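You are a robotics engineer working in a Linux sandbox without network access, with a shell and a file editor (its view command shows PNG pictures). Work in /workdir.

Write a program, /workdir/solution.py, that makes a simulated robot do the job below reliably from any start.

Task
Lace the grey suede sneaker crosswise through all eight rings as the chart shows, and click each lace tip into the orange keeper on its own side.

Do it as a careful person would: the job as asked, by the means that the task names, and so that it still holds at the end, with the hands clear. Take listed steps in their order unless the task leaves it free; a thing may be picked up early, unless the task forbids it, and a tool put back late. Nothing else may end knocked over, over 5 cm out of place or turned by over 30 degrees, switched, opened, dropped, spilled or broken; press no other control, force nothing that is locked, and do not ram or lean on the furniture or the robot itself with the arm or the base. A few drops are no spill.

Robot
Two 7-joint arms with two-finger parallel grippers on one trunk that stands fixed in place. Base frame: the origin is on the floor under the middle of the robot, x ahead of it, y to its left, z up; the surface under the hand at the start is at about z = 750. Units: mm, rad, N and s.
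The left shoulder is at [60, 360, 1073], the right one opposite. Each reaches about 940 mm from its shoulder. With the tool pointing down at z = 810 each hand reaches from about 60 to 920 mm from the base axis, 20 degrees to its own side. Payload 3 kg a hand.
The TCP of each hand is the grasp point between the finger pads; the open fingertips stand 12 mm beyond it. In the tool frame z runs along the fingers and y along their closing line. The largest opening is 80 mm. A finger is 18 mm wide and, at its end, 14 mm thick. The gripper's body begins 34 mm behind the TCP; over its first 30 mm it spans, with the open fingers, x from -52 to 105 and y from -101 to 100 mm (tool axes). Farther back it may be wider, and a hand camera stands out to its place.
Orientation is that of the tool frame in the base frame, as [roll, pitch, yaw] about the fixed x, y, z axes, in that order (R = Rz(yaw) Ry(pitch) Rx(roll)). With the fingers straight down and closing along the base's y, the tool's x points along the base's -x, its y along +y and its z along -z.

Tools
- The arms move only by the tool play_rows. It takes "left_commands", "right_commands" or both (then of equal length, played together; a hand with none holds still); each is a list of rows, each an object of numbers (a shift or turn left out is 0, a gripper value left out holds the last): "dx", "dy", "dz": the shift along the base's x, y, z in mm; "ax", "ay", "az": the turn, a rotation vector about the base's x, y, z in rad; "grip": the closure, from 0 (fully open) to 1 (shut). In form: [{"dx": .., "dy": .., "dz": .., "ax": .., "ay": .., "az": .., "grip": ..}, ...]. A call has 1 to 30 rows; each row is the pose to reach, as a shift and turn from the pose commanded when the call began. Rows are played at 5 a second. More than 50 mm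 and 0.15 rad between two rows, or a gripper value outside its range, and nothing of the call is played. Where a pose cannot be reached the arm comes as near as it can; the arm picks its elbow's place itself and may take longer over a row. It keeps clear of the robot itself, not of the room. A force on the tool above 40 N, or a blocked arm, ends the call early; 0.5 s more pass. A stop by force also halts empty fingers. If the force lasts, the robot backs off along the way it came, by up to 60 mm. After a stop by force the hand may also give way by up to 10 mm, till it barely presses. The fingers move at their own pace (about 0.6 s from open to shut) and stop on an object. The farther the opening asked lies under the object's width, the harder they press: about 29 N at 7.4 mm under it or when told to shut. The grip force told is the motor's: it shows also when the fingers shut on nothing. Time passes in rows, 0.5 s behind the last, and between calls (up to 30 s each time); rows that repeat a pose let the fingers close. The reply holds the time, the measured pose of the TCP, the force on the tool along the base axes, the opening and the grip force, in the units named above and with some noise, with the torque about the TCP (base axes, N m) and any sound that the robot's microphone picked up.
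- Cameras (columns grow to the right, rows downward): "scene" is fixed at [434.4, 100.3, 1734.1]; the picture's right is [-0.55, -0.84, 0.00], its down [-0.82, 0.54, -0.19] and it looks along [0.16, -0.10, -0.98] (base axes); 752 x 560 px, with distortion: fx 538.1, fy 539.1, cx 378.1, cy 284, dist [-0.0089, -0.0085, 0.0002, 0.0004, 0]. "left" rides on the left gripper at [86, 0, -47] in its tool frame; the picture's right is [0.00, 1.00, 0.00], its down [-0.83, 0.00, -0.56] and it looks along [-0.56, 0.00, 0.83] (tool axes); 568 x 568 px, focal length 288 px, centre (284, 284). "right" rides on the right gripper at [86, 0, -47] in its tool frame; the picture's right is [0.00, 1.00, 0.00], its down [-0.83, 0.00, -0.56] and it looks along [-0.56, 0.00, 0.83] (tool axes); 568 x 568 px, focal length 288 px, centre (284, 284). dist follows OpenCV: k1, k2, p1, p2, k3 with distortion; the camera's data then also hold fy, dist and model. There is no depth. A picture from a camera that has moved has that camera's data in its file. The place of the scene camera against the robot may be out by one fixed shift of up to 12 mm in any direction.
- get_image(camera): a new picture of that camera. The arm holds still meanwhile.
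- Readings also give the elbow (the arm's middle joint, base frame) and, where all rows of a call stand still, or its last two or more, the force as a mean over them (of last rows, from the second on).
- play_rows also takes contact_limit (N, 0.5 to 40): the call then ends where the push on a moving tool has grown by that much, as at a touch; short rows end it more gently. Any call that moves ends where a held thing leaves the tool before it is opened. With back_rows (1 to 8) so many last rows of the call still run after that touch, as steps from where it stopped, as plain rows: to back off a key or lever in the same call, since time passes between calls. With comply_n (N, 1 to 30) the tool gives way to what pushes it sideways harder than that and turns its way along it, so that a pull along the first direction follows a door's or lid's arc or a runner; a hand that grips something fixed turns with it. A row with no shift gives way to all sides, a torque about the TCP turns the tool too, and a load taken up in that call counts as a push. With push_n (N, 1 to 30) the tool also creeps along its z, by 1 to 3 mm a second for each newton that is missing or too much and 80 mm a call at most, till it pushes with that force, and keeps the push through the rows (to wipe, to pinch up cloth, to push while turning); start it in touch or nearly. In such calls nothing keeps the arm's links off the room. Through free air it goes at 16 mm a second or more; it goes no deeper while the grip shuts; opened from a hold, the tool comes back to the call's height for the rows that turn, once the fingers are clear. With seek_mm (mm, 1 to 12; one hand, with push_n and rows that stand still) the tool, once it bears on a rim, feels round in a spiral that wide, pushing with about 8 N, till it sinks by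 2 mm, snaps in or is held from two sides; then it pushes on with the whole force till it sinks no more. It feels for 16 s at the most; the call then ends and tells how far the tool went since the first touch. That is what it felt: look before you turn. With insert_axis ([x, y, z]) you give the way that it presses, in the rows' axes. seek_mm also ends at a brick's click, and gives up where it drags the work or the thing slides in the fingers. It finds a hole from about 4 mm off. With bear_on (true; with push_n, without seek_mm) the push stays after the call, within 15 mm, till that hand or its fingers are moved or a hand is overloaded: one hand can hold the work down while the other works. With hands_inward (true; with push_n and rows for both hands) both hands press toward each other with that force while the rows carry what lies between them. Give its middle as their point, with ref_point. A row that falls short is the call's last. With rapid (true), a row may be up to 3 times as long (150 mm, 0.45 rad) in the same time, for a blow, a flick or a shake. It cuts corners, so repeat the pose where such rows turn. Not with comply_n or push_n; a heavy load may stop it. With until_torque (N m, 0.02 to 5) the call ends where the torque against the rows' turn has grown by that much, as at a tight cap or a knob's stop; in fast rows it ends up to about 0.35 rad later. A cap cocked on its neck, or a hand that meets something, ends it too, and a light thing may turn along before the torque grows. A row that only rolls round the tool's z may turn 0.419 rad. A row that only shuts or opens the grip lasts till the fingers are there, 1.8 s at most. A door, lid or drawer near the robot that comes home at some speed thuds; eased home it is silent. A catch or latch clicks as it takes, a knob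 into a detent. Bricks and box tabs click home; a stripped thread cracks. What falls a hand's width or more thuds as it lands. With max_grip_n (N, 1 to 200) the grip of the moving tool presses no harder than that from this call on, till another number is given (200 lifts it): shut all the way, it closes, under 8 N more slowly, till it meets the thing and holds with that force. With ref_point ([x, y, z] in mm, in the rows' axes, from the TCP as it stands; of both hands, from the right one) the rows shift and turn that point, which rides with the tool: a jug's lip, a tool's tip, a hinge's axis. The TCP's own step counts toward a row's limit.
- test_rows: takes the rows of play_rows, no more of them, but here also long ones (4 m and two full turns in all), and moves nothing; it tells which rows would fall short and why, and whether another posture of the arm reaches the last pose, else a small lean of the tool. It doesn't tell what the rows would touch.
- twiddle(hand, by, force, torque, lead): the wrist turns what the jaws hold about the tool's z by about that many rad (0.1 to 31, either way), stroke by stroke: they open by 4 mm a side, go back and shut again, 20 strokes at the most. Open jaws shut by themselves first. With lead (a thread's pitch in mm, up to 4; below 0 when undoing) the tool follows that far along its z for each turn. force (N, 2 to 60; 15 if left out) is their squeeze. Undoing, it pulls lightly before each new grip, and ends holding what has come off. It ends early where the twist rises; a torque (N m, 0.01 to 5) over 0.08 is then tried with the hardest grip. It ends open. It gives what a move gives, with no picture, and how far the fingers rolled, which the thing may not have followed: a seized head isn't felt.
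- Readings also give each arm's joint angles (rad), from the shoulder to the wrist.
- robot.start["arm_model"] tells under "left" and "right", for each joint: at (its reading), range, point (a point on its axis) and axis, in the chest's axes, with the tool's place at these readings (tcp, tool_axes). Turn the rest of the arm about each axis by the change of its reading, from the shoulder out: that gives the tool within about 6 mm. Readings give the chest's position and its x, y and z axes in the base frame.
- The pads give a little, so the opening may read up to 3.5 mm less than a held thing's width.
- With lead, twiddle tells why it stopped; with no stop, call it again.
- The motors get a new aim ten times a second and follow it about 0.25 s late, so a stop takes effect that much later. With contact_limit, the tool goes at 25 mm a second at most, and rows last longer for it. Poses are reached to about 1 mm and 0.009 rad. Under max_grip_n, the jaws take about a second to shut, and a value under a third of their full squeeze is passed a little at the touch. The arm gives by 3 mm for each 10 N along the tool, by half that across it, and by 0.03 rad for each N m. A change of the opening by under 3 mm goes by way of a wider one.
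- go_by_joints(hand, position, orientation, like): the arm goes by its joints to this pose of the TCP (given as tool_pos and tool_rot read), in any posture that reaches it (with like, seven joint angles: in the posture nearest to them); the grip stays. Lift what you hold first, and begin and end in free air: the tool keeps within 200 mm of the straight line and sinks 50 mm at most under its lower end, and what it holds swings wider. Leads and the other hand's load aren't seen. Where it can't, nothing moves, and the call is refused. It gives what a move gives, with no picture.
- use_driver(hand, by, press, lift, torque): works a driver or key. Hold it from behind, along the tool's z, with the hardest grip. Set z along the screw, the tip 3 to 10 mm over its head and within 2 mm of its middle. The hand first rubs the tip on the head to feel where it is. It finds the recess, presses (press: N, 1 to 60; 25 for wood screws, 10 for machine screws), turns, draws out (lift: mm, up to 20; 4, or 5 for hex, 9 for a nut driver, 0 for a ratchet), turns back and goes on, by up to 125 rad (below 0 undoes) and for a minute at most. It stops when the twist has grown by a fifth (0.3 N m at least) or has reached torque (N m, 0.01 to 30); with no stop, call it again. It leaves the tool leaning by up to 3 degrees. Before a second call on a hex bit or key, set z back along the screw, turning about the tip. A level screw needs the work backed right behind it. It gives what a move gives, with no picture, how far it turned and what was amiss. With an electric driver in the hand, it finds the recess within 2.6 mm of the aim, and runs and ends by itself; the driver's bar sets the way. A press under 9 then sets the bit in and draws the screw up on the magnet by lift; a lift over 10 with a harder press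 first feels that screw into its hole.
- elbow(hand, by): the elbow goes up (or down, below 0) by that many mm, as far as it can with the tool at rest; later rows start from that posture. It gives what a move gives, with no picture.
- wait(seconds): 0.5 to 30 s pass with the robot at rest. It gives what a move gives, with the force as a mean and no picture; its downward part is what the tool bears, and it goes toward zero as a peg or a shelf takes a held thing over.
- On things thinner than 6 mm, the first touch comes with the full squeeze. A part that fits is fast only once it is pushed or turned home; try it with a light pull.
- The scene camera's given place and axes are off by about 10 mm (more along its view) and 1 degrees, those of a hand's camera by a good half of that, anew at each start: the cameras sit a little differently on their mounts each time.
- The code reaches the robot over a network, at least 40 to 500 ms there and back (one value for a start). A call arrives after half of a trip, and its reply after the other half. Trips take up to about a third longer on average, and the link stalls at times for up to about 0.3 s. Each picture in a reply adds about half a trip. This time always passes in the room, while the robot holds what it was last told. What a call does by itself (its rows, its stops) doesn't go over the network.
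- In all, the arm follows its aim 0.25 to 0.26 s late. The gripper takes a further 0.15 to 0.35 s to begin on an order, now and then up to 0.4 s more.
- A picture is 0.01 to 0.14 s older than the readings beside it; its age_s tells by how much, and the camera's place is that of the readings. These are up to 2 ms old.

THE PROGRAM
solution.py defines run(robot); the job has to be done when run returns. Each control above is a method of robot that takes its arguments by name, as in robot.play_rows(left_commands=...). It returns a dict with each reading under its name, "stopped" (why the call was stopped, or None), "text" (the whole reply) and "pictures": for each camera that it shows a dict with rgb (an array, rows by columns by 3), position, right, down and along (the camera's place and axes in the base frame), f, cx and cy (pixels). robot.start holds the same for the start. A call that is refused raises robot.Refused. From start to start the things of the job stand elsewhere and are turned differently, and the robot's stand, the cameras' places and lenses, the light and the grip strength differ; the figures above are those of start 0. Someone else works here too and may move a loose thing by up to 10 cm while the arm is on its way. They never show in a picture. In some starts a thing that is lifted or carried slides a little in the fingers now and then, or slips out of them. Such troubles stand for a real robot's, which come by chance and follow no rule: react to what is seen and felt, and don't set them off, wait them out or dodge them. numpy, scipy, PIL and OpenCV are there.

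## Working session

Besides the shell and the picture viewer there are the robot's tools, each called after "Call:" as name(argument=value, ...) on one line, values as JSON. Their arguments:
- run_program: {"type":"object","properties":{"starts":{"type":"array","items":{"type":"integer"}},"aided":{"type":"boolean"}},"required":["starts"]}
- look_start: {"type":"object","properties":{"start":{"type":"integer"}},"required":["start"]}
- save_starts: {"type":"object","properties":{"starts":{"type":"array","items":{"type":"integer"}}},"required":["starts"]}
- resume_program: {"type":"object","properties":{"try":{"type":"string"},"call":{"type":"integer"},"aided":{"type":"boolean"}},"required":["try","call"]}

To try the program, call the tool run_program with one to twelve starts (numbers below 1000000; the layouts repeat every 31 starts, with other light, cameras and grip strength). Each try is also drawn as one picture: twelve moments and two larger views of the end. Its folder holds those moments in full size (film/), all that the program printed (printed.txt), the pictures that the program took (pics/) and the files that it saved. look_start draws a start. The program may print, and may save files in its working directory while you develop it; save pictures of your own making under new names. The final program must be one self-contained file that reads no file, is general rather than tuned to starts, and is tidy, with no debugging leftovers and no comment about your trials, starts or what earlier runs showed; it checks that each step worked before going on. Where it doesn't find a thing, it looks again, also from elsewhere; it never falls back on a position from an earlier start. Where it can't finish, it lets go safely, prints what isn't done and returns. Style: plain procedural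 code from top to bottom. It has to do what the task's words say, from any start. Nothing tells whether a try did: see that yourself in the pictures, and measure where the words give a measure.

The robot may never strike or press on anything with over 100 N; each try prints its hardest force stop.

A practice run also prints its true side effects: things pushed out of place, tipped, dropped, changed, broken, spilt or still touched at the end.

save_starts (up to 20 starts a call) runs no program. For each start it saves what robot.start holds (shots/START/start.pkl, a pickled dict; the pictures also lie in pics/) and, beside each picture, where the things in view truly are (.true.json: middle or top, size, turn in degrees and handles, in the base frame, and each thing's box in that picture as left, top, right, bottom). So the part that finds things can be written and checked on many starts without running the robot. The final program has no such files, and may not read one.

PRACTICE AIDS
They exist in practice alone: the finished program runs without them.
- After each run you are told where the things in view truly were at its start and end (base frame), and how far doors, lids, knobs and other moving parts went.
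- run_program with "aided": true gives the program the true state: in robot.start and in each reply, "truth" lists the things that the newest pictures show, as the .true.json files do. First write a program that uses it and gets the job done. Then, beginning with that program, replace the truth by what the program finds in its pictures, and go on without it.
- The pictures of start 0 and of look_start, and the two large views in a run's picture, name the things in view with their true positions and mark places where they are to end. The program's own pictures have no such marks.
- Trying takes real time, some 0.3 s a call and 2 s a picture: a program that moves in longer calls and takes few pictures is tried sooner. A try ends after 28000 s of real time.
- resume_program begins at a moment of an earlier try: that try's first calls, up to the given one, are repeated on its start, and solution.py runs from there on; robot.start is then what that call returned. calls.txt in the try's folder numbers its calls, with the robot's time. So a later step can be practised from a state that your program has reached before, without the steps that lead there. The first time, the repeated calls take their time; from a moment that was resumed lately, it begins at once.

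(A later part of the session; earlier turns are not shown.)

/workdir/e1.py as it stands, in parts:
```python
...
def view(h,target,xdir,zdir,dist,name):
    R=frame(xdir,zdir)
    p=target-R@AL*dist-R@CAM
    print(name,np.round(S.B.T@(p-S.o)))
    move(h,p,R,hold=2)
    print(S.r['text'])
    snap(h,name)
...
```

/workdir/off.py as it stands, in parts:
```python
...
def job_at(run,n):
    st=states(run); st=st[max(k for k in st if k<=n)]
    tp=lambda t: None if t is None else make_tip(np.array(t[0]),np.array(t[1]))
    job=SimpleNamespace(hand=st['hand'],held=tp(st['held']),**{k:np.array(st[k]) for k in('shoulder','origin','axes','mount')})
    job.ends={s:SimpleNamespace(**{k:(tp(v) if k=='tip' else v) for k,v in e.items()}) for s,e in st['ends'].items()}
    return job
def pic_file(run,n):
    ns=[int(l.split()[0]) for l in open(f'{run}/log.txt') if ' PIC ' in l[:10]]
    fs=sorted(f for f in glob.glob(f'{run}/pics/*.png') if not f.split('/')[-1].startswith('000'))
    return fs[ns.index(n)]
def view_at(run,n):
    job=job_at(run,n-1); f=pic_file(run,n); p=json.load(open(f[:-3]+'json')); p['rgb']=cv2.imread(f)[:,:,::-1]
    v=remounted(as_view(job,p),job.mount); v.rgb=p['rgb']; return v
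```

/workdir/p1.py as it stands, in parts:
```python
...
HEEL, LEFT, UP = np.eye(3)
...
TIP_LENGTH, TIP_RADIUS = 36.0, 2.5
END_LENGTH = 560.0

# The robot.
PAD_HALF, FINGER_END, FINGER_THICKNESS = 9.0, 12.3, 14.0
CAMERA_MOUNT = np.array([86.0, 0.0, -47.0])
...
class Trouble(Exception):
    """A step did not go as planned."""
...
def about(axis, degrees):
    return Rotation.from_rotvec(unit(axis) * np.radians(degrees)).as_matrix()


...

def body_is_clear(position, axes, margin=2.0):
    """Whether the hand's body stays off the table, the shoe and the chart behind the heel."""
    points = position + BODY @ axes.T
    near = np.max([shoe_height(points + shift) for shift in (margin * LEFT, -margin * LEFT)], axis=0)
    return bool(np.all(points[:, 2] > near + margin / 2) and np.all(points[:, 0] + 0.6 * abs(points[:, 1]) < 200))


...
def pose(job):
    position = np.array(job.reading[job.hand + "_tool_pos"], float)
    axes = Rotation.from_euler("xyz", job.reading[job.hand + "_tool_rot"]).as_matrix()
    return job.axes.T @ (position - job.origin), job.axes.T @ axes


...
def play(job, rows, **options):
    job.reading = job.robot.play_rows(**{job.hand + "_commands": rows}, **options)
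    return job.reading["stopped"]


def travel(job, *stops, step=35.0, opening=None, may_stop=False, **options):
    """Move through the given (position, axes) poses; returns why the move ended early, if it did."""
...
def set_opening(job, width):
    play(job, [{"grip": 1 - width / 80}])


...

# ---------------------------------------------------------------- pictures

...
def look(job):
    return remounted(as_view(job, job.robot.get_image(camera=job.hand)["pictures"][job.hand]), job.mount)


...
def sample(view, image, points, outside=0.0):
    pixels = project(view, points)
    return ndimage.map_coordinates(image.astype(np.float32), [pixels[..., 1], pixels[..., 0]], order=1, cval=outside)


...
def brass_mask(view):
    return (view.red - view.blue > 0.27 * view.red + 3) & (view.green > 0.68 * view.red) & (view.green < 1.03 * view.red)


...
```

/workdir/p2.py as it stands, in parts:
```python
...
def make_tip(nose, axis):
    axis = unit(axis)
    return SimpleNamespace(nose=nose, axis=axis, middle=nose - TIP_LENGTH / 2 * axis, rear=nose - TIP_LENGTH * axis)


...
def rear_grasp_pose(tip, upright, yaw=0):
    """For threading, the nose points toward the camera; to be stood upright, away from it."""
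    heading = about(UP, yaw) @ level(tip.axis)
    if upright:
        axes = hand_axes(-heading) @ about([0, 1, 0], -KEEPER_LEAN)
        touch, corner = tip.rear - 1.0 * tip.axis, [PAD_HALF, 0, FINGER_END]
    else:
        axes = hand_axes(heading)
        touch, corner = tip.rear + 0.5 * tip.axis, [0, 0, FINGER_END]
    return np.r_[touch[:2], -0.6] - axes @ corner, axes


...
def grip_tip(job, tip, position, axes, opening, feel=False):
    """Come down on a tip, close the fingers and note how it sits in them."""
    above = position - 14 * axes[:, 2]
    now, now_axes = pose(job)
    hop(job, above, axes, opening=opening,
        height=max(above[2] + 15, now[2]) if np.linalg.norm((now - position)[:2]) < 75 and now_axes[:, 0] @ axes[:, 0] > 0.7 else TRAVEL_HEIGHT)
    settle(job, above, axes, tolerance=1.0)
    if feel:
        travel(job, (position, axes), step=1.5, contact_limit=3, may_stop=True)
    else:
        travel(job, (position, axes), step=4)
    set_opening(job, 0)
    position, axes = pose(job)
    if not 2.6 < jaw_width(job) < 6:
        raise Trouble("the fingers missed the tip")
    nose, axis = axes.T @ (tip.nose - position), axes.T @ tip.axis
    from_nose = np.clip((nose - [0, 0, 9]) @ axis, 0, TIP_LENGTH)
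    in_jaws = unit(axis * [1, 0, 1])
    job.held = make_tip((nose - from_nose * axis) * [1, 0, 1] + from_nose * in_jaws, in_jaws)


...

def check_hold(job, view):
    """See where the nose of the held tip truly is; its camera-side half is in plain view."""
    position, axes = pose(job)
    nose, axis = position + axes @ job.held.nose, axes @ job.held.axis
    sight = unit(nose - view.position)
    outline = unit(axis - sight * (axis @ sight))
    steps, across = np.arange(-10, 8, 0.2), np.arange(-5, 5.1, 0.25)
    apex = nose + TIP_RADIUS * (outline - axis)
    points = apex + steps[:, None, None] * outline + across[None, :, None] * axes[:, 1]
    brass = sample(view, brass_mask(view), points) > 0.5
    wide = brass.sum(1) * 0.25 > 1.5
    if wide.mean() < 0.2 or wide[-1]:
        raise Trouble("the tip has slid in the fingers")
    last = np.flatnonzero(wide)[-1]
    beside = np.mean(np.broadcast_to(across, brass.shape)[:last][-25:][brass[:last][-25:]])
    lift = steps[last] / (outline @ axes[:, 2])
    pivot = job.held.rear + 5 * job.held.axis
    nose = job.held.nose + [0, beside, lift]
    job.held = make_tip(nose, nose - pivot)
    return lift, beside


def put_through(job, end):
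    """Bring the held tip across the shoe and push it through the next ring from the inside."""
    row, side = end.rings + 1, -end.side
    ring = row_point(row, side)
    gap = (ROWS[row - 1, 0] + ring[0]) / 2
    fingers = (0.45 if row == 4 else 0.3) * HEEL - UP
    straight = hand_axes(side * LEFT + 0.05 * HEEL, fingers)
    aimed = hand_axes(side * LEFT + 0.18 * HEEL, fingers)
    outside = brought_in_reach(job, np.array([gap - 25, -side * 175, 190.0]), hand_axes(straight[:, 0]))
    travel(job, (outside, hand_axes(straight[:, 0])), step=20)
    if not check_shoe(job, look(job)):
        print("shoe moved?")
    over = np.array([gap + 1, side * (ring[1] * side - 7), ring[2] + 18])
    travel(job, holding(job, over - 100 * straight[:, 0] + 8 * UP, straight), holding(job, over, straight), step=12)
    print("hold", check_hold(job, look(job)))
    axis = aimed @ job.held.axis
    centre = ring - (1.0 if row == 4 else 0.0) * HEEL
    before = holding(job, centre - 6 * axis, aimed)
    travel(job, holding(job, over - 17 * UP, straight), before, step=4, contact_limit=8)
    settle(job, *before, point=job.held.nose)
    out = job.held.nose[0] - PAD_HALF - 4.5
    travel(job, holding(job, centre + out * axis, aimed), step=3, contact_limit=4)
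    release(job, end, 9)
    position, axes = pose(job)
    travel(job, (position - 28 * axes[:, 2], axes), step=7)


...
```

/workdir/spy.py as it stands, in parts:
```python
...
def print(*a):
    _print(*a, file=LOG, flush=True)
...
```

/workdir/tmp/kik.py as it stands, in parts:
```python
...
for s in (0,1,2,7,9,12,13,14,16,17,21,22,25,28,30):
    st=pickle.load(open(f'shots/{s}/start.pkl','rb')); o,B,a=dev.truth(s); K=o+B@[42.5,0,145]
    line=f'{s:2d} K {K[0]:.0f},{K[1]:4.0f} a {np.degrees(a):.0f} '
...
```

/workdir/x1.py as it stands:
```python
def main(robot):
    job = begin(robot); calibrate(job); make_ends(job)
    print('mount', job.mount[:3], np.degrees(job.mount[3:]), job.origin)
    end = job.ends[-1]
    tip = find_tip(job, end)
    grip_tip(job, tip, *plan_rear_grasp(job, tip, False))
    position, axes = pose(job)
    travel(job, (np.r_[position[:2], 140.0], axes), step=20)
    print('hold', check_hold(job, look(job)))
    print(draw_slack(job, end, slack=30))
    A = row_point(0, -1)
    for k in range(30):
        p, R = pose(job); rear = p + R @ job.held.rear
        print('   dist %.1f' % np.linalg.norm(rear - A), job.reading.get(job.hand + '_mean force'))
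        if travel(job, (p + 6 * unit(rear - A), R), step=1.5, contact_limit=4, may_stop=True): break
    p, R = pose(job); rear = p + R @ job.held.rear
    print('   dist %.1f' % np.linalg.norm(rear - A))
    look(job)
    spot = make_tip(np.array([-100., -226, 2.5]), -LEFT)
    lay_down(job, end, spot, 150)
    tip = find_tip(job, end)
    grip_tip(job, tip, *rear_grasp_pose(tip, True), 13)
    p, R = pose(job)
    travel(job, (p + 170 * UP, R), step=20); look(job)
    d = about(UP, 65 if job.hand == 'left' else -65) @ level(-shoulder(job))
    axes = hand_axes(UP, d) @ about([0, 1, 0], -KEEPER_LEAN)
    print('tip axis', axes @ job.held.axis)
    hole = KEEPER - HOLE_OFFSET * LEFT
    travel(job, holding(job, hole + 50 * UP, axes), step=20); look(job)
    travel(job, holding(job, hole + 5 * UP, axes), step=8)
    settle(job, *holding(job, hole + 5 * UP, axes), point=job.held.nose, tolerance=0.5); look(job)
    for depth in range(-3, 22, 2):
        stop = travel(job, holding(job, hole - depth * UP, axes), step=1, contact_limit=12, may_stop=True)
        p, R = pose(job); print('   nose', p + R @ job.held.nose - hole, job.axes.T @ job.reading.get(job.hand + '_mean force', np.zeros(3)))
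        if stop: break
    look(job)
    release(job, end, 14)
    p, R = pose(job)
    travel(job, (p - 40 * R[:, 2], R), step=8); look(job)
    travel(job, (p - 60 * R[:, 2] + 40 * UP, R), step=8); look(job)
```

View /workdir/tmp/a.png

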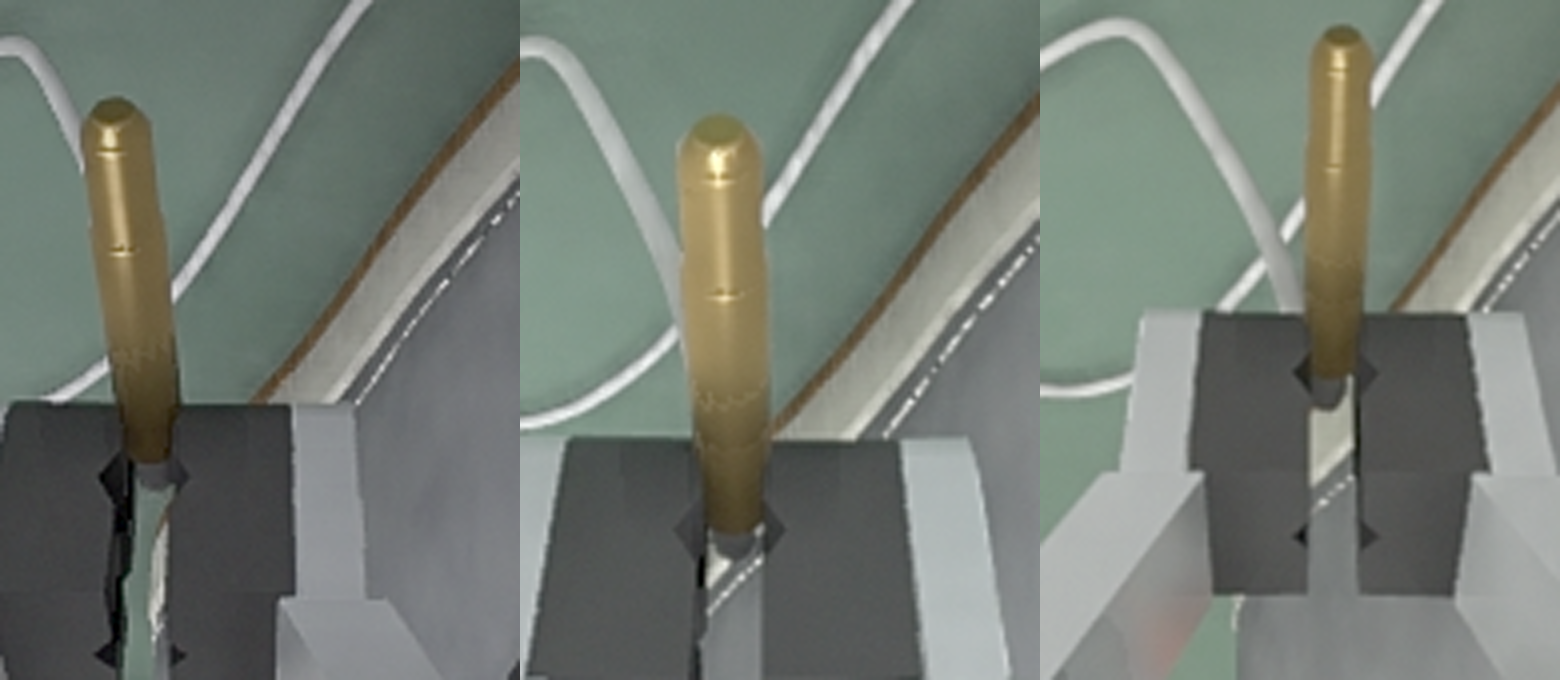

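```bash
cd /workdir && python - <<'EOF'
import pickle,numpy as np
P=np.array([pickle.load(open(f'shots/{s}/start.pkl','rb'))['pictures']['scene']['position'] for s in range(31)]); print(P.min(0),P.max(0))
s=open('p1.py').read()
s=s.replace("END_LENGTH = 560.0","END_LENGTH = 598.0").replace("FINGER_THICKNESS = 9.0, 12.3, 14.0","FINGER_THICKNESS = 9.0, 12.5, 14.0").replace("margin=2.0)","margin=1.0)")
open('p1.py','w').write(s)
s=open('p2.py').read()
a=s.index("def check_hold"); b=s.index("def put_through")
s=s[:a]+'''def check_hold(job, view):
    """Correct the held tip's place in the fingers by where the camera sees its two ends."""
    position, axes = pose(job)
    camera, held = axes.T @ (view.position - position), job.held

    def bearings(tip):
        """Angles, in the plane of the pads, under which the nose's outline and the rear's rim are seen."""
        dome, rim = tip.nose - TIP_RADIUS * tip.axis - camera, tip.rear - TIP_RADIUS * np.cross(tip.axis, LEFT) - camera
        return np.array([np.arctan2(dome[0], dome[2]) + TIP_RADIUS / np.linalg.norm(dome), np.arctan2(rim[0], rim[2])])

    nose_bearing, rear_bearing = bearings(held)
    angles, across = np.arange(nose_bearing + 0.12, rear_bearing - 0.08, -0.002), np.arange(-5, 5.1, 0.25)
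    points = np.array([[[camera[0] + (held.middle[2] - camera[2]) * np.tan(angle), y, held.middle[2]] for y in across] for angle in angles])
    labels, count = ndimage.label(sample(view, brass_mask(view), position + points @ axes.T) > 0.5)
    brass = labels == 1 + np.argmax(np.bincount(labels.ravel(), minlength=2)[1:])
    rows = np.flatnonzero(brass.sum(1) > 5)
    if len(rows) < len(angles) / 3 or rows[0] == 0 or rows[-1] == len(angles) - 1:
        raise Trouble("the tip has slid in the fingers")
    beside = across[np.nonzero(brass[rows[0] + 15:rows[0] + 45])[1]].mean()

    def slid(x):
        axis = about(LEFT, x[2]) @ held.axis
        return make_tip(held.rear + [x[0], 0, x[1]] + TIP_LENGTH * axis, axis)

    fit = least_squares(lambda x: np.r_[(bearings(slid(x)) - angles[rows[[0, -1]]]) / [0.003, 0.005], x / [2.5, 0.7, 3.5]], np.zeros(3))
    tip = slid(fit.x)
    print("hold", fit.x, beside, "cost %.1f" % fit.cost)
    if fit.cost > 6 or tip.rear[0] > PAD_HALF - 3 or tip.rear[0] < -6:
        raise Trouble("the tip has slid in the fingers")
    job.held = make_tip(tip.nose + beside * LEFT, tip.axis + beside / TIP_LENGTH * LEFT)


'''+s[b:]
s=s.replace('''    print("hold", check_hold(job, look(job)))''','''    check_hold(job, look(job))''')
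s=s.replace("return np.r_[touch[:2], -0.6] - axes @ corner, axes","return np.r_[touch[:2], 0.6] - axes @ corner, axes")
s=s.replace('''        travel(job, (position, axes), step=4)
    set_opening(job, 0)
''','''        travel(job, (position, axes), step=4)
        for _ in range(6):
            if abs(pose(job)[0][2] - position[2]) < 0.45:
                break
            travel(job, (position, axes))
    play(job, [{"grip": 1.0}], max_grip_n=7)
    play(job, [{"grip": 1.0}] * 2, max_grip_n=200)
''')
open('p2.py','w').write(s)
s=open('x1.py').read()
a=s.index("    print('hold'"); b=s.index("    spot =")
s=s[:a]+"    check_hold(job, look(job))\n"+s[b:]
s=s.replace("-226, 2.5","-236, 2.5").replace("contact_limit=12","contact_limit=15")
open('x1.py','w').write(s)
EOF
python - <<'EOF'
from off import *
for s in(0,21,25):
    run=f'runs/010_start{s}'; L=open(run+'/log.txt').read().split('\n'); i=[i for i,l in enumerate(L) if l.startswith('hold')][0]; n=int(L[i-1].split()[0])
    v=view_at(run,n); job=job_at(run,n-1); p=json.load(open(pic_file(run,n)[:-3]+'json'))
    # tool pose from the given camera pose
    st=__import__('pickle').load(open(f'shots/{s}/start.pkl','rb')); h=job.hand; p0=st['pictures'][h]
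    R0=Rotation.from_euler('xyz',st[h+'_tool_rot']).as_matrix(); C=R0.T@np.column_stack([p0['right'],p0['down'],p0['along']]); t=R0.T@(np.array(p0['position'])-st[h+'_tool_pos'])
    R=np.column_stack([p['right'],p['down'],p['along']])@C.T
    job.reading={h+'_tool_pos':np.array(p['position'])-R@t,h+'_tool_rot':Rotation.from_matrix(R).as_euler('xyz')}
    print(t,job.held.nose); check_hold(job,v); print(job.held.nose,job.held.axis*100)
EOF
cat p1.py p2.py x1.py spy.py > solution.py
```

```text
[ 234.3 -135.6 1685.4] [ 840.8  632.3 2093.2]
[ 85.3  -0.8 -47. ] [36.5  0.   9.6]
hold [3.  0.5 1.3] -1.1750919117647058 cost 1.2
[39.4 -1.2  9.2] [99.9 -3.3 -2.8]
[ 85.3  -1.5 -47.1] [35.4  0.  10. ]
hold [0.9 0.2 0.6] -1.6499125874125875 cost 0.1
[36.2 -1.6  9.8] [99.9 -4.6 -1.8]
[ 86.3  -1.3 -46.9] [35.9  0.  11.3]
hold [1.9 0.2 0.3] -1.4429203539823008 cost 0.4
[37.8 -1.4 11.3] [99.9 -4.  -0.2]
```

Call:
run_program(starts=[0,7,21,25], aided=true)

```text
start 0: the program ran to its end; ended at 102 s after 72 calls; force stops 0; side effects: none; picture: runs/011_start0/film.png
truly, at the start (base frame, mm): white shoelace middle [752.0, 16.0, 757.0]; brass lace tip middle [714.0, 116.0, 753.0], turned -153.0 degrees; white shoelace middle [534.0, -96.0, 757.0]; brass lace tip middle [474.0, -7.0, 753.0], turned -153.0 degrees; grey suede sneaker middle [639.0, -31.0, 812.0], turned -153.0 degrees; lacing chart middle [812.0, -266.0, 892.0], turned -125.0 degrees
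truly, at the end (base frame, mm): white shoelace middle [752.0, 16.0, 757.0]; brass lace tip middle [714.0, 116.0, 753.0], turned -153.0 degrees; white shoelace middle [592.0, -77.0, 789.0]; brass lace tip middle [647.0, -77.0, 882.0], turned -56.0 degrees; grey suede sneaker middle [639.0, -34.0, 812.0], turned -152.0 degrees; lacing chart middle [812.0, -266.0, 892.0], turned -125.0 degrees; brown card box lid flap middle [884.0, 254.0, 751.0], turned to 0.0 degrees (shut 90.0, open 0.0)
truly, parts that move: brown card box lid flap turns from 90 (shut) to 0 (open) degrees: 0 at the start, 0 to 0 on the way, 0 at the end
Traceback (most recent call last):
  File "solution.py", line 923, in run
    try: main(Spy(robot))
         ~~~~^^^^^^^^^^^^
  File "solution.py", line 867, in main
    travel(job, (p - 40 * R[:, 2], R), step=8); look(job)
    ~~~~~~^^^^^^^^^^^^^^^^^^^^^^^^^^^^^^^^^^^^
  File "solution.py", line 177, in travel
    raise Trouble(f"the arm was stopped: {stopped}")
<run_path>.Trouble: the arm was stopped: stopped in row 3 (left hand): the held thing left the tool; the commanded pose is now the measured one

calls 72 cpu 1

start 7: the program ran to its end; ended at 107 s after 70 calls; force stops 0; side effects: none; picture: runs/011_start7/film.png
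truly, at the start (base frame, mm): white shoelace middle [712.0, -110.0, 757.0]; brass lace tip middle [637.0, -34.0, 753.0], turned -129.0 degrees; white shoelace middle [559.0, -302.0, 757.0]; brass lace tip middle [468.0, -245.0, 753.0], turned -129.0 degrees; grey suede sneaker middle [628.0, -200.0, 812.0], turned -129.0 degrees
truly, at the end (base frame, mm): white shoelace middle [712.0, -110.0, 757.0]; brass lace tip middle [637.0, -34.0, 753.0], turned -129.0 degrees; white shoelace middle [602.0, -266.0, 786.0]; brass lace tip middle [653.0, -237.0, 883.0], turned -143.0 degrees; grey suede sneaker middle [628.0, -200.0, 812.0], turned -129.0 degrees; lacing chart middle [875.0, -382.0, 892.0], turned -147.0 degrees
calls 70 cpu 1

start 21: the program ran to its end; ended at 121 s after 70 calls; force stops 0; side effects: none; picture: runs/011_start21/film.png
truly, at the start (base frame, mm): white shoelace middle [787.0, 132.0, 757.0]; brass lace tip middle [691.0, 179.0, 753.0], turned -110.0 degrees; white shoelace middle [705.0, -99.0, 757.0]; brass lace tip middle [600.0, -75.0, 753.0], turned -110.0 degrees; grey suede sneaker middle [737.0, 20.0, 812.0], turned -110.0 degrees; lacing chart middle [926.0, -256.0, 892.0], turned -142.0 degrees
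truly, at the end (base frame, mm): white shoelace middle [787.0, 132.0, 757.0]; brass lace tip middle [691.0, 179.0, 753.0], turned -110.0 degrees; white shoelace middle [733.0, -49.0, 787.0]; brass lace tip middle [772.0, -7.0, 883.0], turned -50.0 degrees; grey suede sneaker middle [737.0, 19.0, 812.0], turned -110.0 degrees; lacing chart middle [926.0, -256.0, 892.0], turned -142.0 degrees
truly, parts that move: brown card box lid flap turns from 90 (shut) to 0 (open) degrees: 0 at the start, 0 to 0 on the way, 0 at the end
calls 70 cpu 1

start 25: the program ran to its end; ended at 134 s after 78 calls; force stops 0; side effects: none; picture: runs/011_start25/film.png
truly, at the start (base frame, mm): white shoelace middle [807.0, -174.0, 757.0]; brass lace tip middle [777.0, -71.0, 753.0], turned -157.0 degrees; white shoelace middle [581.0, -270.0, 757.0]; brass lace tip middle [528.0, -177.0, 753.0], turned -157.0 degrees; grey suede sneaker middle [690.0, -213.0, 812.0], turned -157.0 degrees
truly, at the end (base frame, mm): white shoelace middle [807.0, -174.0, 757.0]; brass lace tip middle [777.0, -71.0, 753.0], turned -157.0 degrees; white shoelace middle [638.0, -260.0, 784.0]; brass lace tip middle [694.0, -257.0, 883.0], turned -141.0 degrees; grey suede sneaker middle [690.0, -213.0, 812.0], turned -157.0 degrees; lacing chart middle [914.0, -426.0, 892.0], turned -126.0 degrees
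calls 78 cpu 1
```

```bash
cd /workdir; cat p1.py
```

```text
"""Lace the sneaker criss-cross and click both lace tips into the keeper.

One arm does the work. All planning is in the shoe's frame: its origin lies on the table under
the middle of the keeper, with axes toward the heel, to the left of that, and up. Lengths are mm.
"""
import itertools
from types import SimpleNamespace

import cv2
import numpy as np
from scipy import ndimage
from scipy.optimize import least_squares
from scipy.spatial.transform import Rotation

HEEL, LEFT, UP = np.eye(3)
FINGERS_DOWN = np.diag([1.0, -1.0, -1.0])

# The sneaker and its lace.
TABLE_HEIGHT = 750.0
KEEPER = np.array([0.0, 0.0, 125.0])
HOLE_OFFSET = 13.0
ROWS = np.array([[-126.0, 28.0, 66.0],  # where the lace leaves the toe bar, then the four rings
                 [-103.2, 28.0, 80.7], [-77.1, 28.0, 90.5], [-51.1, 28.0, 99.1], [-25.1, 28.0, 105.4]])
OUTLINE_ALONG = (-197, -182, -155, -126, -103, -50, -20, 0, 55, 92, 110)
OUTLINE_HALF_WIDTH = (1, 35, 48, 54, 56, 53, 47, 46, 46, 36, 1)
OUTLINE_TOP = (20, 40, 54, 66, 73, 91, 99, 108, 110, 116, 116)
TIP_LENGTH, TIP_RADIUS = 36.0, 2.5
END_LENGTH = 598.0

# The robot.
PAD_HALF, FINGER_END, FINGER_THICKNESS = 9.0, 12.5, 14.0
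CAMERA_MOUNT = np.array([86.0, 0.0, -47.0])
FLANGE_BACK, WRIST_OFFSET, WRIST_REACH = 207.0, 88.0, 705.0
TRAVEL_HEIGHT = 165.0


class Trouble(Exception):
    """A step did not go as planned."""


# ---------------------------------------------------------------- geometry

def unit(vector):
    return np.asarray(vector, float) / np.linalg.norm(vector)


def level(vector):
    return unit([vector[0], vector[1], 1e-9] * np.array([1, 1, 0]) + [1e-9, 0, 0])


def about(axis, degrees):
    return Rotation.from_rotvec(unit(axis) * np.radians(degrees)).as_matrix()


def hand_axes(ahead, fingers=-UP):
    """Tool axes with x along `ahead` and the fingers as nearly along `fingers` as that allows."""
    x = unit(ahead)
    z = unit(fingers - x * np.dot(fingers, x))
    return np.column_stack([x, np.cross(z, x), z])


def row_point(row, side):
    return ROWS[row] * [1, side, 1]


def grid(*ranges):
    return np.array(list(itertools.product(*ranges)), float)


def shoe_height(points):
    along, across = points[..., 0], np.abs(points[..., 1])
    half = np.interp(along, OUTLINE_ALONG, OUTLINE_HALF_WIDTH, left=1e-3, right=1e-3)
    height = np.interp(along, OUTLINE_ALONG, OUTLINE_TOP) * np.clip(1 - (across / half) ** 4, 0, 1) ** 0.4
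    for u, v, z in ROWS[1:]:
        height = np.where((abs(along - u) < 9) & (abs(across - v) < 3), z + 9, height)
    return np.where((abs(along) < 10) & (across < 24), KEEPER[2], height)


BODY = np.vstack([grid((-8, 0, 8), range(-100, 101, 5), (-34,)),
                  grid((-18, 18), range(-90, 91, 5), (-34,)),
                  grid((-26, 26), range(-100, 101, 5), (-46,)),
                  grid((-52, -42), range(-20, 21, 5), (-48, -85)),
                  grid((45, 60, 75, 90, 105), range(-20, 21, 5), (-40,)),
                  grid((105,), range(-20, 21, 5), (-75,))])


def body_is_clear(position, axes, margin=1.0):
    """Whether the hand's body stays off the table, the shoe and the chart behind the heel."""
    points = position + BODY @ axes.T
    near = np.max([shoe_height(points + shift) for shift in (margin * LEFT, -margin * LEFT)], axis=0)
    return bool(np.all(points[:, 2] > near + margin / 2) and np.all(points[:, 0] + 0.6 * abs(points[:, 1]) < 200))


# ---------------------------------------------------------------- moving the arm

def pose(job):
    position = np.array(job.reading[job.hand + "_tool_pos"], float)
    axes = Rotation.from_euler("xyz", job.reading[job.hand + "_tool_rot"]).as_matrix()
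    return job.axes.T @ (position - job.origin), job.axes.T @ axes


def shoulder(job):
    return job.axes.T @ (job.shoulder - job.origin)


def lean_and_yaw(job, position, axes):
    """Split an orientation into its lean and its yaw, and tell how far the wrist is from its stops.

    The last joint cannot turn all the way round, so yaw is counted from the middle of its gap.
    """
    lean = np.cross(-UP, axes[:, 2])
    lean *= np.arctan2(np.linalg.norm(lean), -axes[2, 2]) / max(np.linalg.norm(lean), 1e-9)
    ahead = Rotation.from_rotvec(-lean).apply(axes[:, 0])
    outward = position - shoulder(job)
    gap = np.arctan2(outward[1], outward[0]) + np.radians(-45 if job.hand == "left" else 52)
    turned = (np.arctan2(ahead[1], ahead[0]) - gap) % (2 * np.pi)
    return lean, gap + turned, np.degrees(min(turned, 2 * np.pi - turned))


def wrist_distance(job, position, axes):
    flange = position - FLANGE_BACK * axes[:, 2] - shoulder(job)
    along = flange @ axes[:, 2]
    return np.hypot(along, np.linalg.norm(flange - along * axes[:, 2]) - WRIST_OFFSET)


def in_reach(job, position, axes):
    return wrist_distance(job, position, axes) < WRIST_REACH and lean_and_yaw(job, position, axes)[2] > 20


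def brought_in_reach(job, position, axes):
    while wrist_distance(job, position, axes) > WRIST_REACH:
        position = position + 5 * level(shoulder(job) - position)
    return position


def play(job, rows, **options):
    job.reading = job.robot.play_rows(**{job.hand + "_commands": rows}, **options)
    return job.reading["stopped"]


def travel(job, *stops, step=35.0, opening=None, may_stop=False, **options):
    """Move through the given (position, axes) poses; returns why the move ended early, if it did."""
    position, axes = pose(job)
    path = []
    for target, target_axes in stops:
        lean, yaw, _ = lean_and_yaw(job, position, axes)
        target_lean, target_yaw, _ = lean_and_yaw(job, target, target_axes)
        turn = abs(target_yaw - yaw) + np.linalg.norm(target_lean - lean)
        count = int(np.ceil(max(np.linalg.norm(target - position) / step, turn / 0.125, 1)))
        for t in np.arange(1, count + 1) / count:
            tilted = Rotation.from_rotvec(lean + t * (target_lean - lean)).as_matrix()
            turned = about(UP, np.degrees(yaw + t * (target_yaw - yaw)))
            path.append((position + t * (target - position), tilted @ turned @ FINGERS_DOWN))
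        position, axes = target, target_axes
    path.append(path[-1])
    while path:
        position, axes = pose(job)
        rows, last = [], np.zeros(6)
        while path and len(rows) < 30:
            row = np.r_[job.axes @ (path[0][0] - position),
                        job.axes @ Rotation.from_matrix(path[0][1] @ axes.T).as_rotvec()]
            change = row - last
            excess = max(np.linalg.norm(change[:3]) / 48, np.linalg.norm(change[3:]) / 0.145)
            if rows and np.linalg.norm(row[3:]) > 2.6:
                break
            if excess > 1:
                last = last + change / np.ceil(excess)
            else:
                last, reached = row, path.pop(0)
            rows.append(dict(zip(("dx", "dy", "dz", "ax", "ay", "az"), map(float, last))))
        if opening is not None:
            rows[0]["grip"], opening = 1 - opening / 80, None
        stopped = play(job, rows, **options)
        if stopped:
            if may_stop:
                return stopped
            raise Trouble(f"the arm was stopped: {stopped}")
        if np.linalg.norm(pose(job)[0] - position - job.axes.T @ last[:3]) > 25:
            raise Trouble("a pose was out of reach")
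    return None


def settle(job, position, axes, point=np.zeros(3), tolerance=0.7):
    """Repeat a pose until the given point of the tool is where it should be."""
    for _ in range(6):
        now, now_axes = pose(job)
        miss = np.linalg.norm(now + now_axes @ point - position - axes @ point)
        if miss < tolerance:
            return
        travel(job, (position, axes))
    if miss > 3:
        raise Trouble("the arm does not reach its pose")


def hop(job, position, axes, opening=None, height=TRAVEL_HEIGHT):
    """Go to a pose by way of a height at which the hand clears the shoe."""
    now, now_axes = pose(job)
    stops = [(position, axes)]
    if position[2] < height:
        stops.insert(0, (brought_in_reach(job, np.r_[position[:2], height], axes), axes))
    if now[2] < height - 10:
        stops.insert(0, (brought_in_reach(job, np.r_[now[:2], height], now_axes), now_axes))
    travel(job, *stops, opening=opening)


def set_opening(job, width):
    play(job, [{"grip": 1 - width / 80}])


def jaw_width(job):
    return job.reading[job.hand + "_grip_width"]


# ---------------------------------------------------------------- pictures

def as_view(job, picture):
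    axes = job.axes.T @ np.column_stack([picture["right"], picture["down"], picture["along"]])
    red, green, blue = cv2.GaussianBlur(picture["rgb"].astype(np.float32), (0, 0), 0.6).transpose(2, 0, 1)
    return SimpleNamespace(red=red, green=green, blue=blue, axes=axes,
                           position=job.axes.T @ (np.array(picture["position"], float) - job.origin),
                           focal=np.array([picture["f"], picture.get("fy", picture["f"])], float),
                           centre=np.array([picture["cx"], picture["cy"]], float) - 0.5)


def remounted(view, mount):
    """The view as seen from where the hand camera truly sits: a shift and a turn in its own axes."""
    axes = view.axes @ Rotation.from_rotvec(mount[3:]).as_matrix()
    return SimpleNamespace(**{**vars(view), "position": view.position + view.axes @ mount[:3], "axes": axes})


def look(job):
    return remounted(as_view(job, job.robot.get_image(camera=job.hand)["pictures"][job.hand]), job.mount)


def project(view, points):
    seen = (np.asarray(points, float) - view.position) @ view.axes
    return seen[..., :2] / np.maximum(seen[..., 2:], 1e-3) * view.focal + view.centre


def pixels_per_mm(view, point):
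    return view.focal[0] / max((point - view.position) @ view.axes[:, 2], 20.0)


def ray(view, pixel):
    return unit(view.axes @ np.r_[(pixel - view.centre) / view.focal, 1.0])


def at_height(view, pixel, height):
    direction = ray(view, pixel)
    return view.position + direction * (height - view.position[2]) / min(direction[2], -1e-3)


def sample(view, image, points, outside=0.0):
    pixels = project(view, points)
    return ndimage.map_coordinates(image.astype(np.float32), [pixels[..., 1], pixels[..., 0]], order=1, cval=outside)


def orange_mask(view):
    return (view.red > 1.55 * view.green) & (view.red > 2 * view.blue) & (view.green > 0.9 * view.blue) & (view.red > 45)


def table_mask(view):
    return (view.green > 1.08 * view.red + 1) & (view.green > 0.93 * view.blue) & (view.green > 18)


def brass_mask(view):
    return (view.red - view.blue > 0.27 * view.red + 3) & (view.green > 0.68 * view.red) & (view.green < 1.03 * view.red)


# ---------------------------------------------------------------- finding the shoe

def move_frame(job, shift, degrees):
    job.origin = job.origin + job.axes @ shift
    job.axes = job.axes @ about(UP, degrees)


def spot_shoe(view):
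    """Rough place and direction of the shoe: an orange block with the shoe's colours around it."""
    orange, table = orange_mask(view), table_mask(view)
    if table.mean() < 0.03:
        return None
    dark = (np.maximum(view.red, view.green) < 0.75 * np.median(view.green[table])) & ~table
    wood = (view.red > 1.1 * view.green) & (view.green > 1.1 * view.blue) & ~orange
    tongue = grid(range(-114, -24, 6), range(-24, 25, 6), (0,))
    tongue[:, 2] = 103 + 0.3 * tongue[:, 0]
    parts = [(dark, tongue), (dark, grid(range(-186, -162, 6), range(-18, 19, 6), (42,))),
             (wood, grid(range(36, 76, 6), range(-10, 11, 5), (75,))),
             (table, grid(range(-194, 107, 15), (-125, -105, 105, 125), (0,))),
             (~table, grid(range(-164, -43, 8), (-44, 44), (25,)))]
    angles = np.arange(-180, 180, 2)
    turns = np.array([about(UP, angle).T for angle in angles])
    count, _, stats, centres = cv2.connectedComponentsWithStats(orange.astype(np.uint8))
    best, best_score = None, 0.68
    for i in range(1, count):
        keeper = at_height(view, centres[i], KEEPER[2] - 4)
        if 450 < stats[i, 4] / pixels_per_mm(view, keeper) ** 2 < 5000:
            foot = keeper * [1, 1, 0]
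            scores = np.mean([sample(view, mask, foot + points @ turns).mean(1) for mask, points in parts], axis=0)
            if scores.max() > best_score:
                best, best_score = (foot, angles[scores.argmax()]), scores.max()
    return best


def keeper_holes(view, reach=60.0):
    """Pixels of the keeper's right and left hole, or None."""
    count, labels, stats, centres = cv2.connectedComponentsWithStats(orange_mask(view).astype(np.uint8))
    scale = pixels_per_mm(view, KEEPER)
    redness = view.red - (view.green + view.blue) / 2
    for i in range(1, count):
        if not 400 < stats[i, 4] / scale ** 2 < 6000:
            continue
        if np.linalg.norm(at_height(view, centres[i], KEEPER[2]) - KEEPER) > reach:
            continue
        gaps, gap_count = ndimage.label(ndimage.binary_fill_holes(labels == i) & (labels != i))
        holes = []
        for gap in (gaps == j + 1 for j in range(gap_count)):
            if 15 < gap.sum() / scale ** 2 < 110:
                near = ndimage.binary_dilation(gap, np.ones((5, 5)))
                orange = np.median(redness[ndimage.binary_dilation(near, np.ones((3, 3))) & ~near])
                weight = np.clip((0.8 * orange - redness) / (0.6 * orange), 0, 1) * near
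                holes.append(np.array(ndimage.center_of_mass(weight)[::-1]))
        if len(holes) == 2:
            right, left = sorted(holes, key=lambda pixel: at_height(view, pixel, KEEPER[2])[1])
            span = np.linalg.norm(at_height(view, left, KEEPER[2]) - at_height(view, right, KEEPER[2]))
            if abs(span - 2 * HOLE_OFFSET) < 5:
                return np.array([right, left])
    return None


def view_keeper(job, yaw=0, pitch=0, roll=0, back=130, aside=0, above=230):
    """Look down at the keeper, with the camera on the robot's side of the hand when yaw is 0."""
    upright = hand_axes(about(UP, yaw) @ level(shoulder(job)))
    axes = upright @ about([0, 1, 0], -pitch) @ about([1, 0, 0], roll)
    camera = KEEPER + upright @ [back, aside, -above]
    hop(job, brought_in_reach(job, camera - axes @ CAMERA_MOUNT, axes), axes, opening=80)
    return look(job)


def fit_keeper(sightings, fit_mount):
    """Shift and turn of the keeper (and of the camera on its mount) that explain the holes seen."""
    def misfit(x):
        holes = KEEPER + x[:3] + np.outer([-HOLE_OFFSET, HOLE_OFFSET], about(UP, x[3]) @ LEFT)
        errors = [(project(remounted(view, x[4:]), holes) - pixels).ravel() for view, pixels in sightings]
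        firmness = 0.15 if fit_mount else 1000.0
        return np.r_[np.concatenate(errors), firmness * x[4:7] / 5, firmness * x[7:] / 0.01, firmness * x[2] / 5]
    fit = least_squares(misfit, np.zeros(10), x_scale="jac")
    return fit.x, np.abs(fit.fun[:-7]).max()


def find_shoe(job):
    """Put the frame roughly on the shoe, from the hand camera or else from the scene camera."""
    for back, aside, above in ((150, 0, 260), (200, 120, 330), (200, -120, 330)):
        found = spot_shoe(view_keeper(job, back=back, aside=aside, above=above))
        if found:
            return move_frame(job, *found)
    park(job, job.hand)
    found = spot_shoe(as_view(job, job.robot.get_image(camera="scene")["pictures"]["scene"]))
    if not found:
        raise Trouble("the sneaker is not to be seen")
    return move_frame(job, *found)


def calibrate(job):
    """Measure the keeper's holes from all round: that gives the shoe's frame and the camera's mount."""
    way = 1 if job.hand == "left" else -1
    stations = [(0, 25, 0, 110, 0, 120), (65 * way, 0, 20 * way, 70, -40 * way, 140), (65 * way, 0, 0, 70, 0, 130),
                (0, 0, 0, 130, 0, 210), (-65 * way, 0, -20 * way, 70, 40 * way, 140), (-65 * way, 0, 0, 70, 0, 130),
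                (-110 * way, 0, 0, 70, 0, 140)]
    for _ in range(3):
        job.mount = np.zeros(6)
        find_shoe(job)
        views = [view_keeper(job, *station) for station in stations]
        sightings = [(view, pixels) for view in views if (pixels := keeper_holes(view)) is not None]
        if len(sightings) >= 6:
            fit, worst = fit_keeper(sightings, fit_mount=True)
            if worst < 1.5:
                job.mount = fit[4:]
                return move_frame(job, fit[:3], fit[3])
    raise Trouble("the keeper could not be measured")


def park(job, hand):
    """Draw an arm back beside its shoulder, clear of the table and of the other arm."""
    arm = SimpleNamespace(**{**vars(job), "hand": hand, "shoulder": shoulder_place(job.robot, hand)})
    place = arm.shoulder + [270, 160 if hand == "left" else -160, 80]
    hop(arm, job.axes.T @ (place - job.origin), job.axes.T @ hand_axes([-1, 0, 0]), height=300)
    job.reading = arm.reading


def shoulder_place(robot, hand):
    chest = np.array(robot.start["chest position"], float)
    return chest + np.array(robot.start["arm_model"][hand]["point"][0]) @ np.array(robot.start["chest axes"])


def begin(robot):
    """Find the shoe in the scene picture, choose the arm for it and draw the other one back."""
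    job = SimpleNamespace(robot=robot, reading=robot.start, hand="left", shoulder=shoulder_place(robot, "left"),
                          origin=TABLE_HEIGHT * UP, axes=np.eye(3), mount=np.zeros(6), held=None)
    found = spot_shoe(as_view(job, robot.start["pictures"]["scene"]))
    if not found:
        park(job, "left")
        park(job, "right")
        found = spot_shoe(as_view(job, robot.get_image(camera="scene")["pictures"]["scene"]))
    if not found:
        raise Trouble("the sneaker is not to be seen")
    move_frame(job, *found)
    left, right = (np.linalg.norm((shoulder_place(robot, hand) - job.origin)[:2]) for hand in ("left", "right"))
    job.hand = "left" if left < max(815, right) else "right"
    job.shoulder = shoulder_place(robot, job.hand)
    park(job, "right" if job.hand == "left" else "left")
    return job
```

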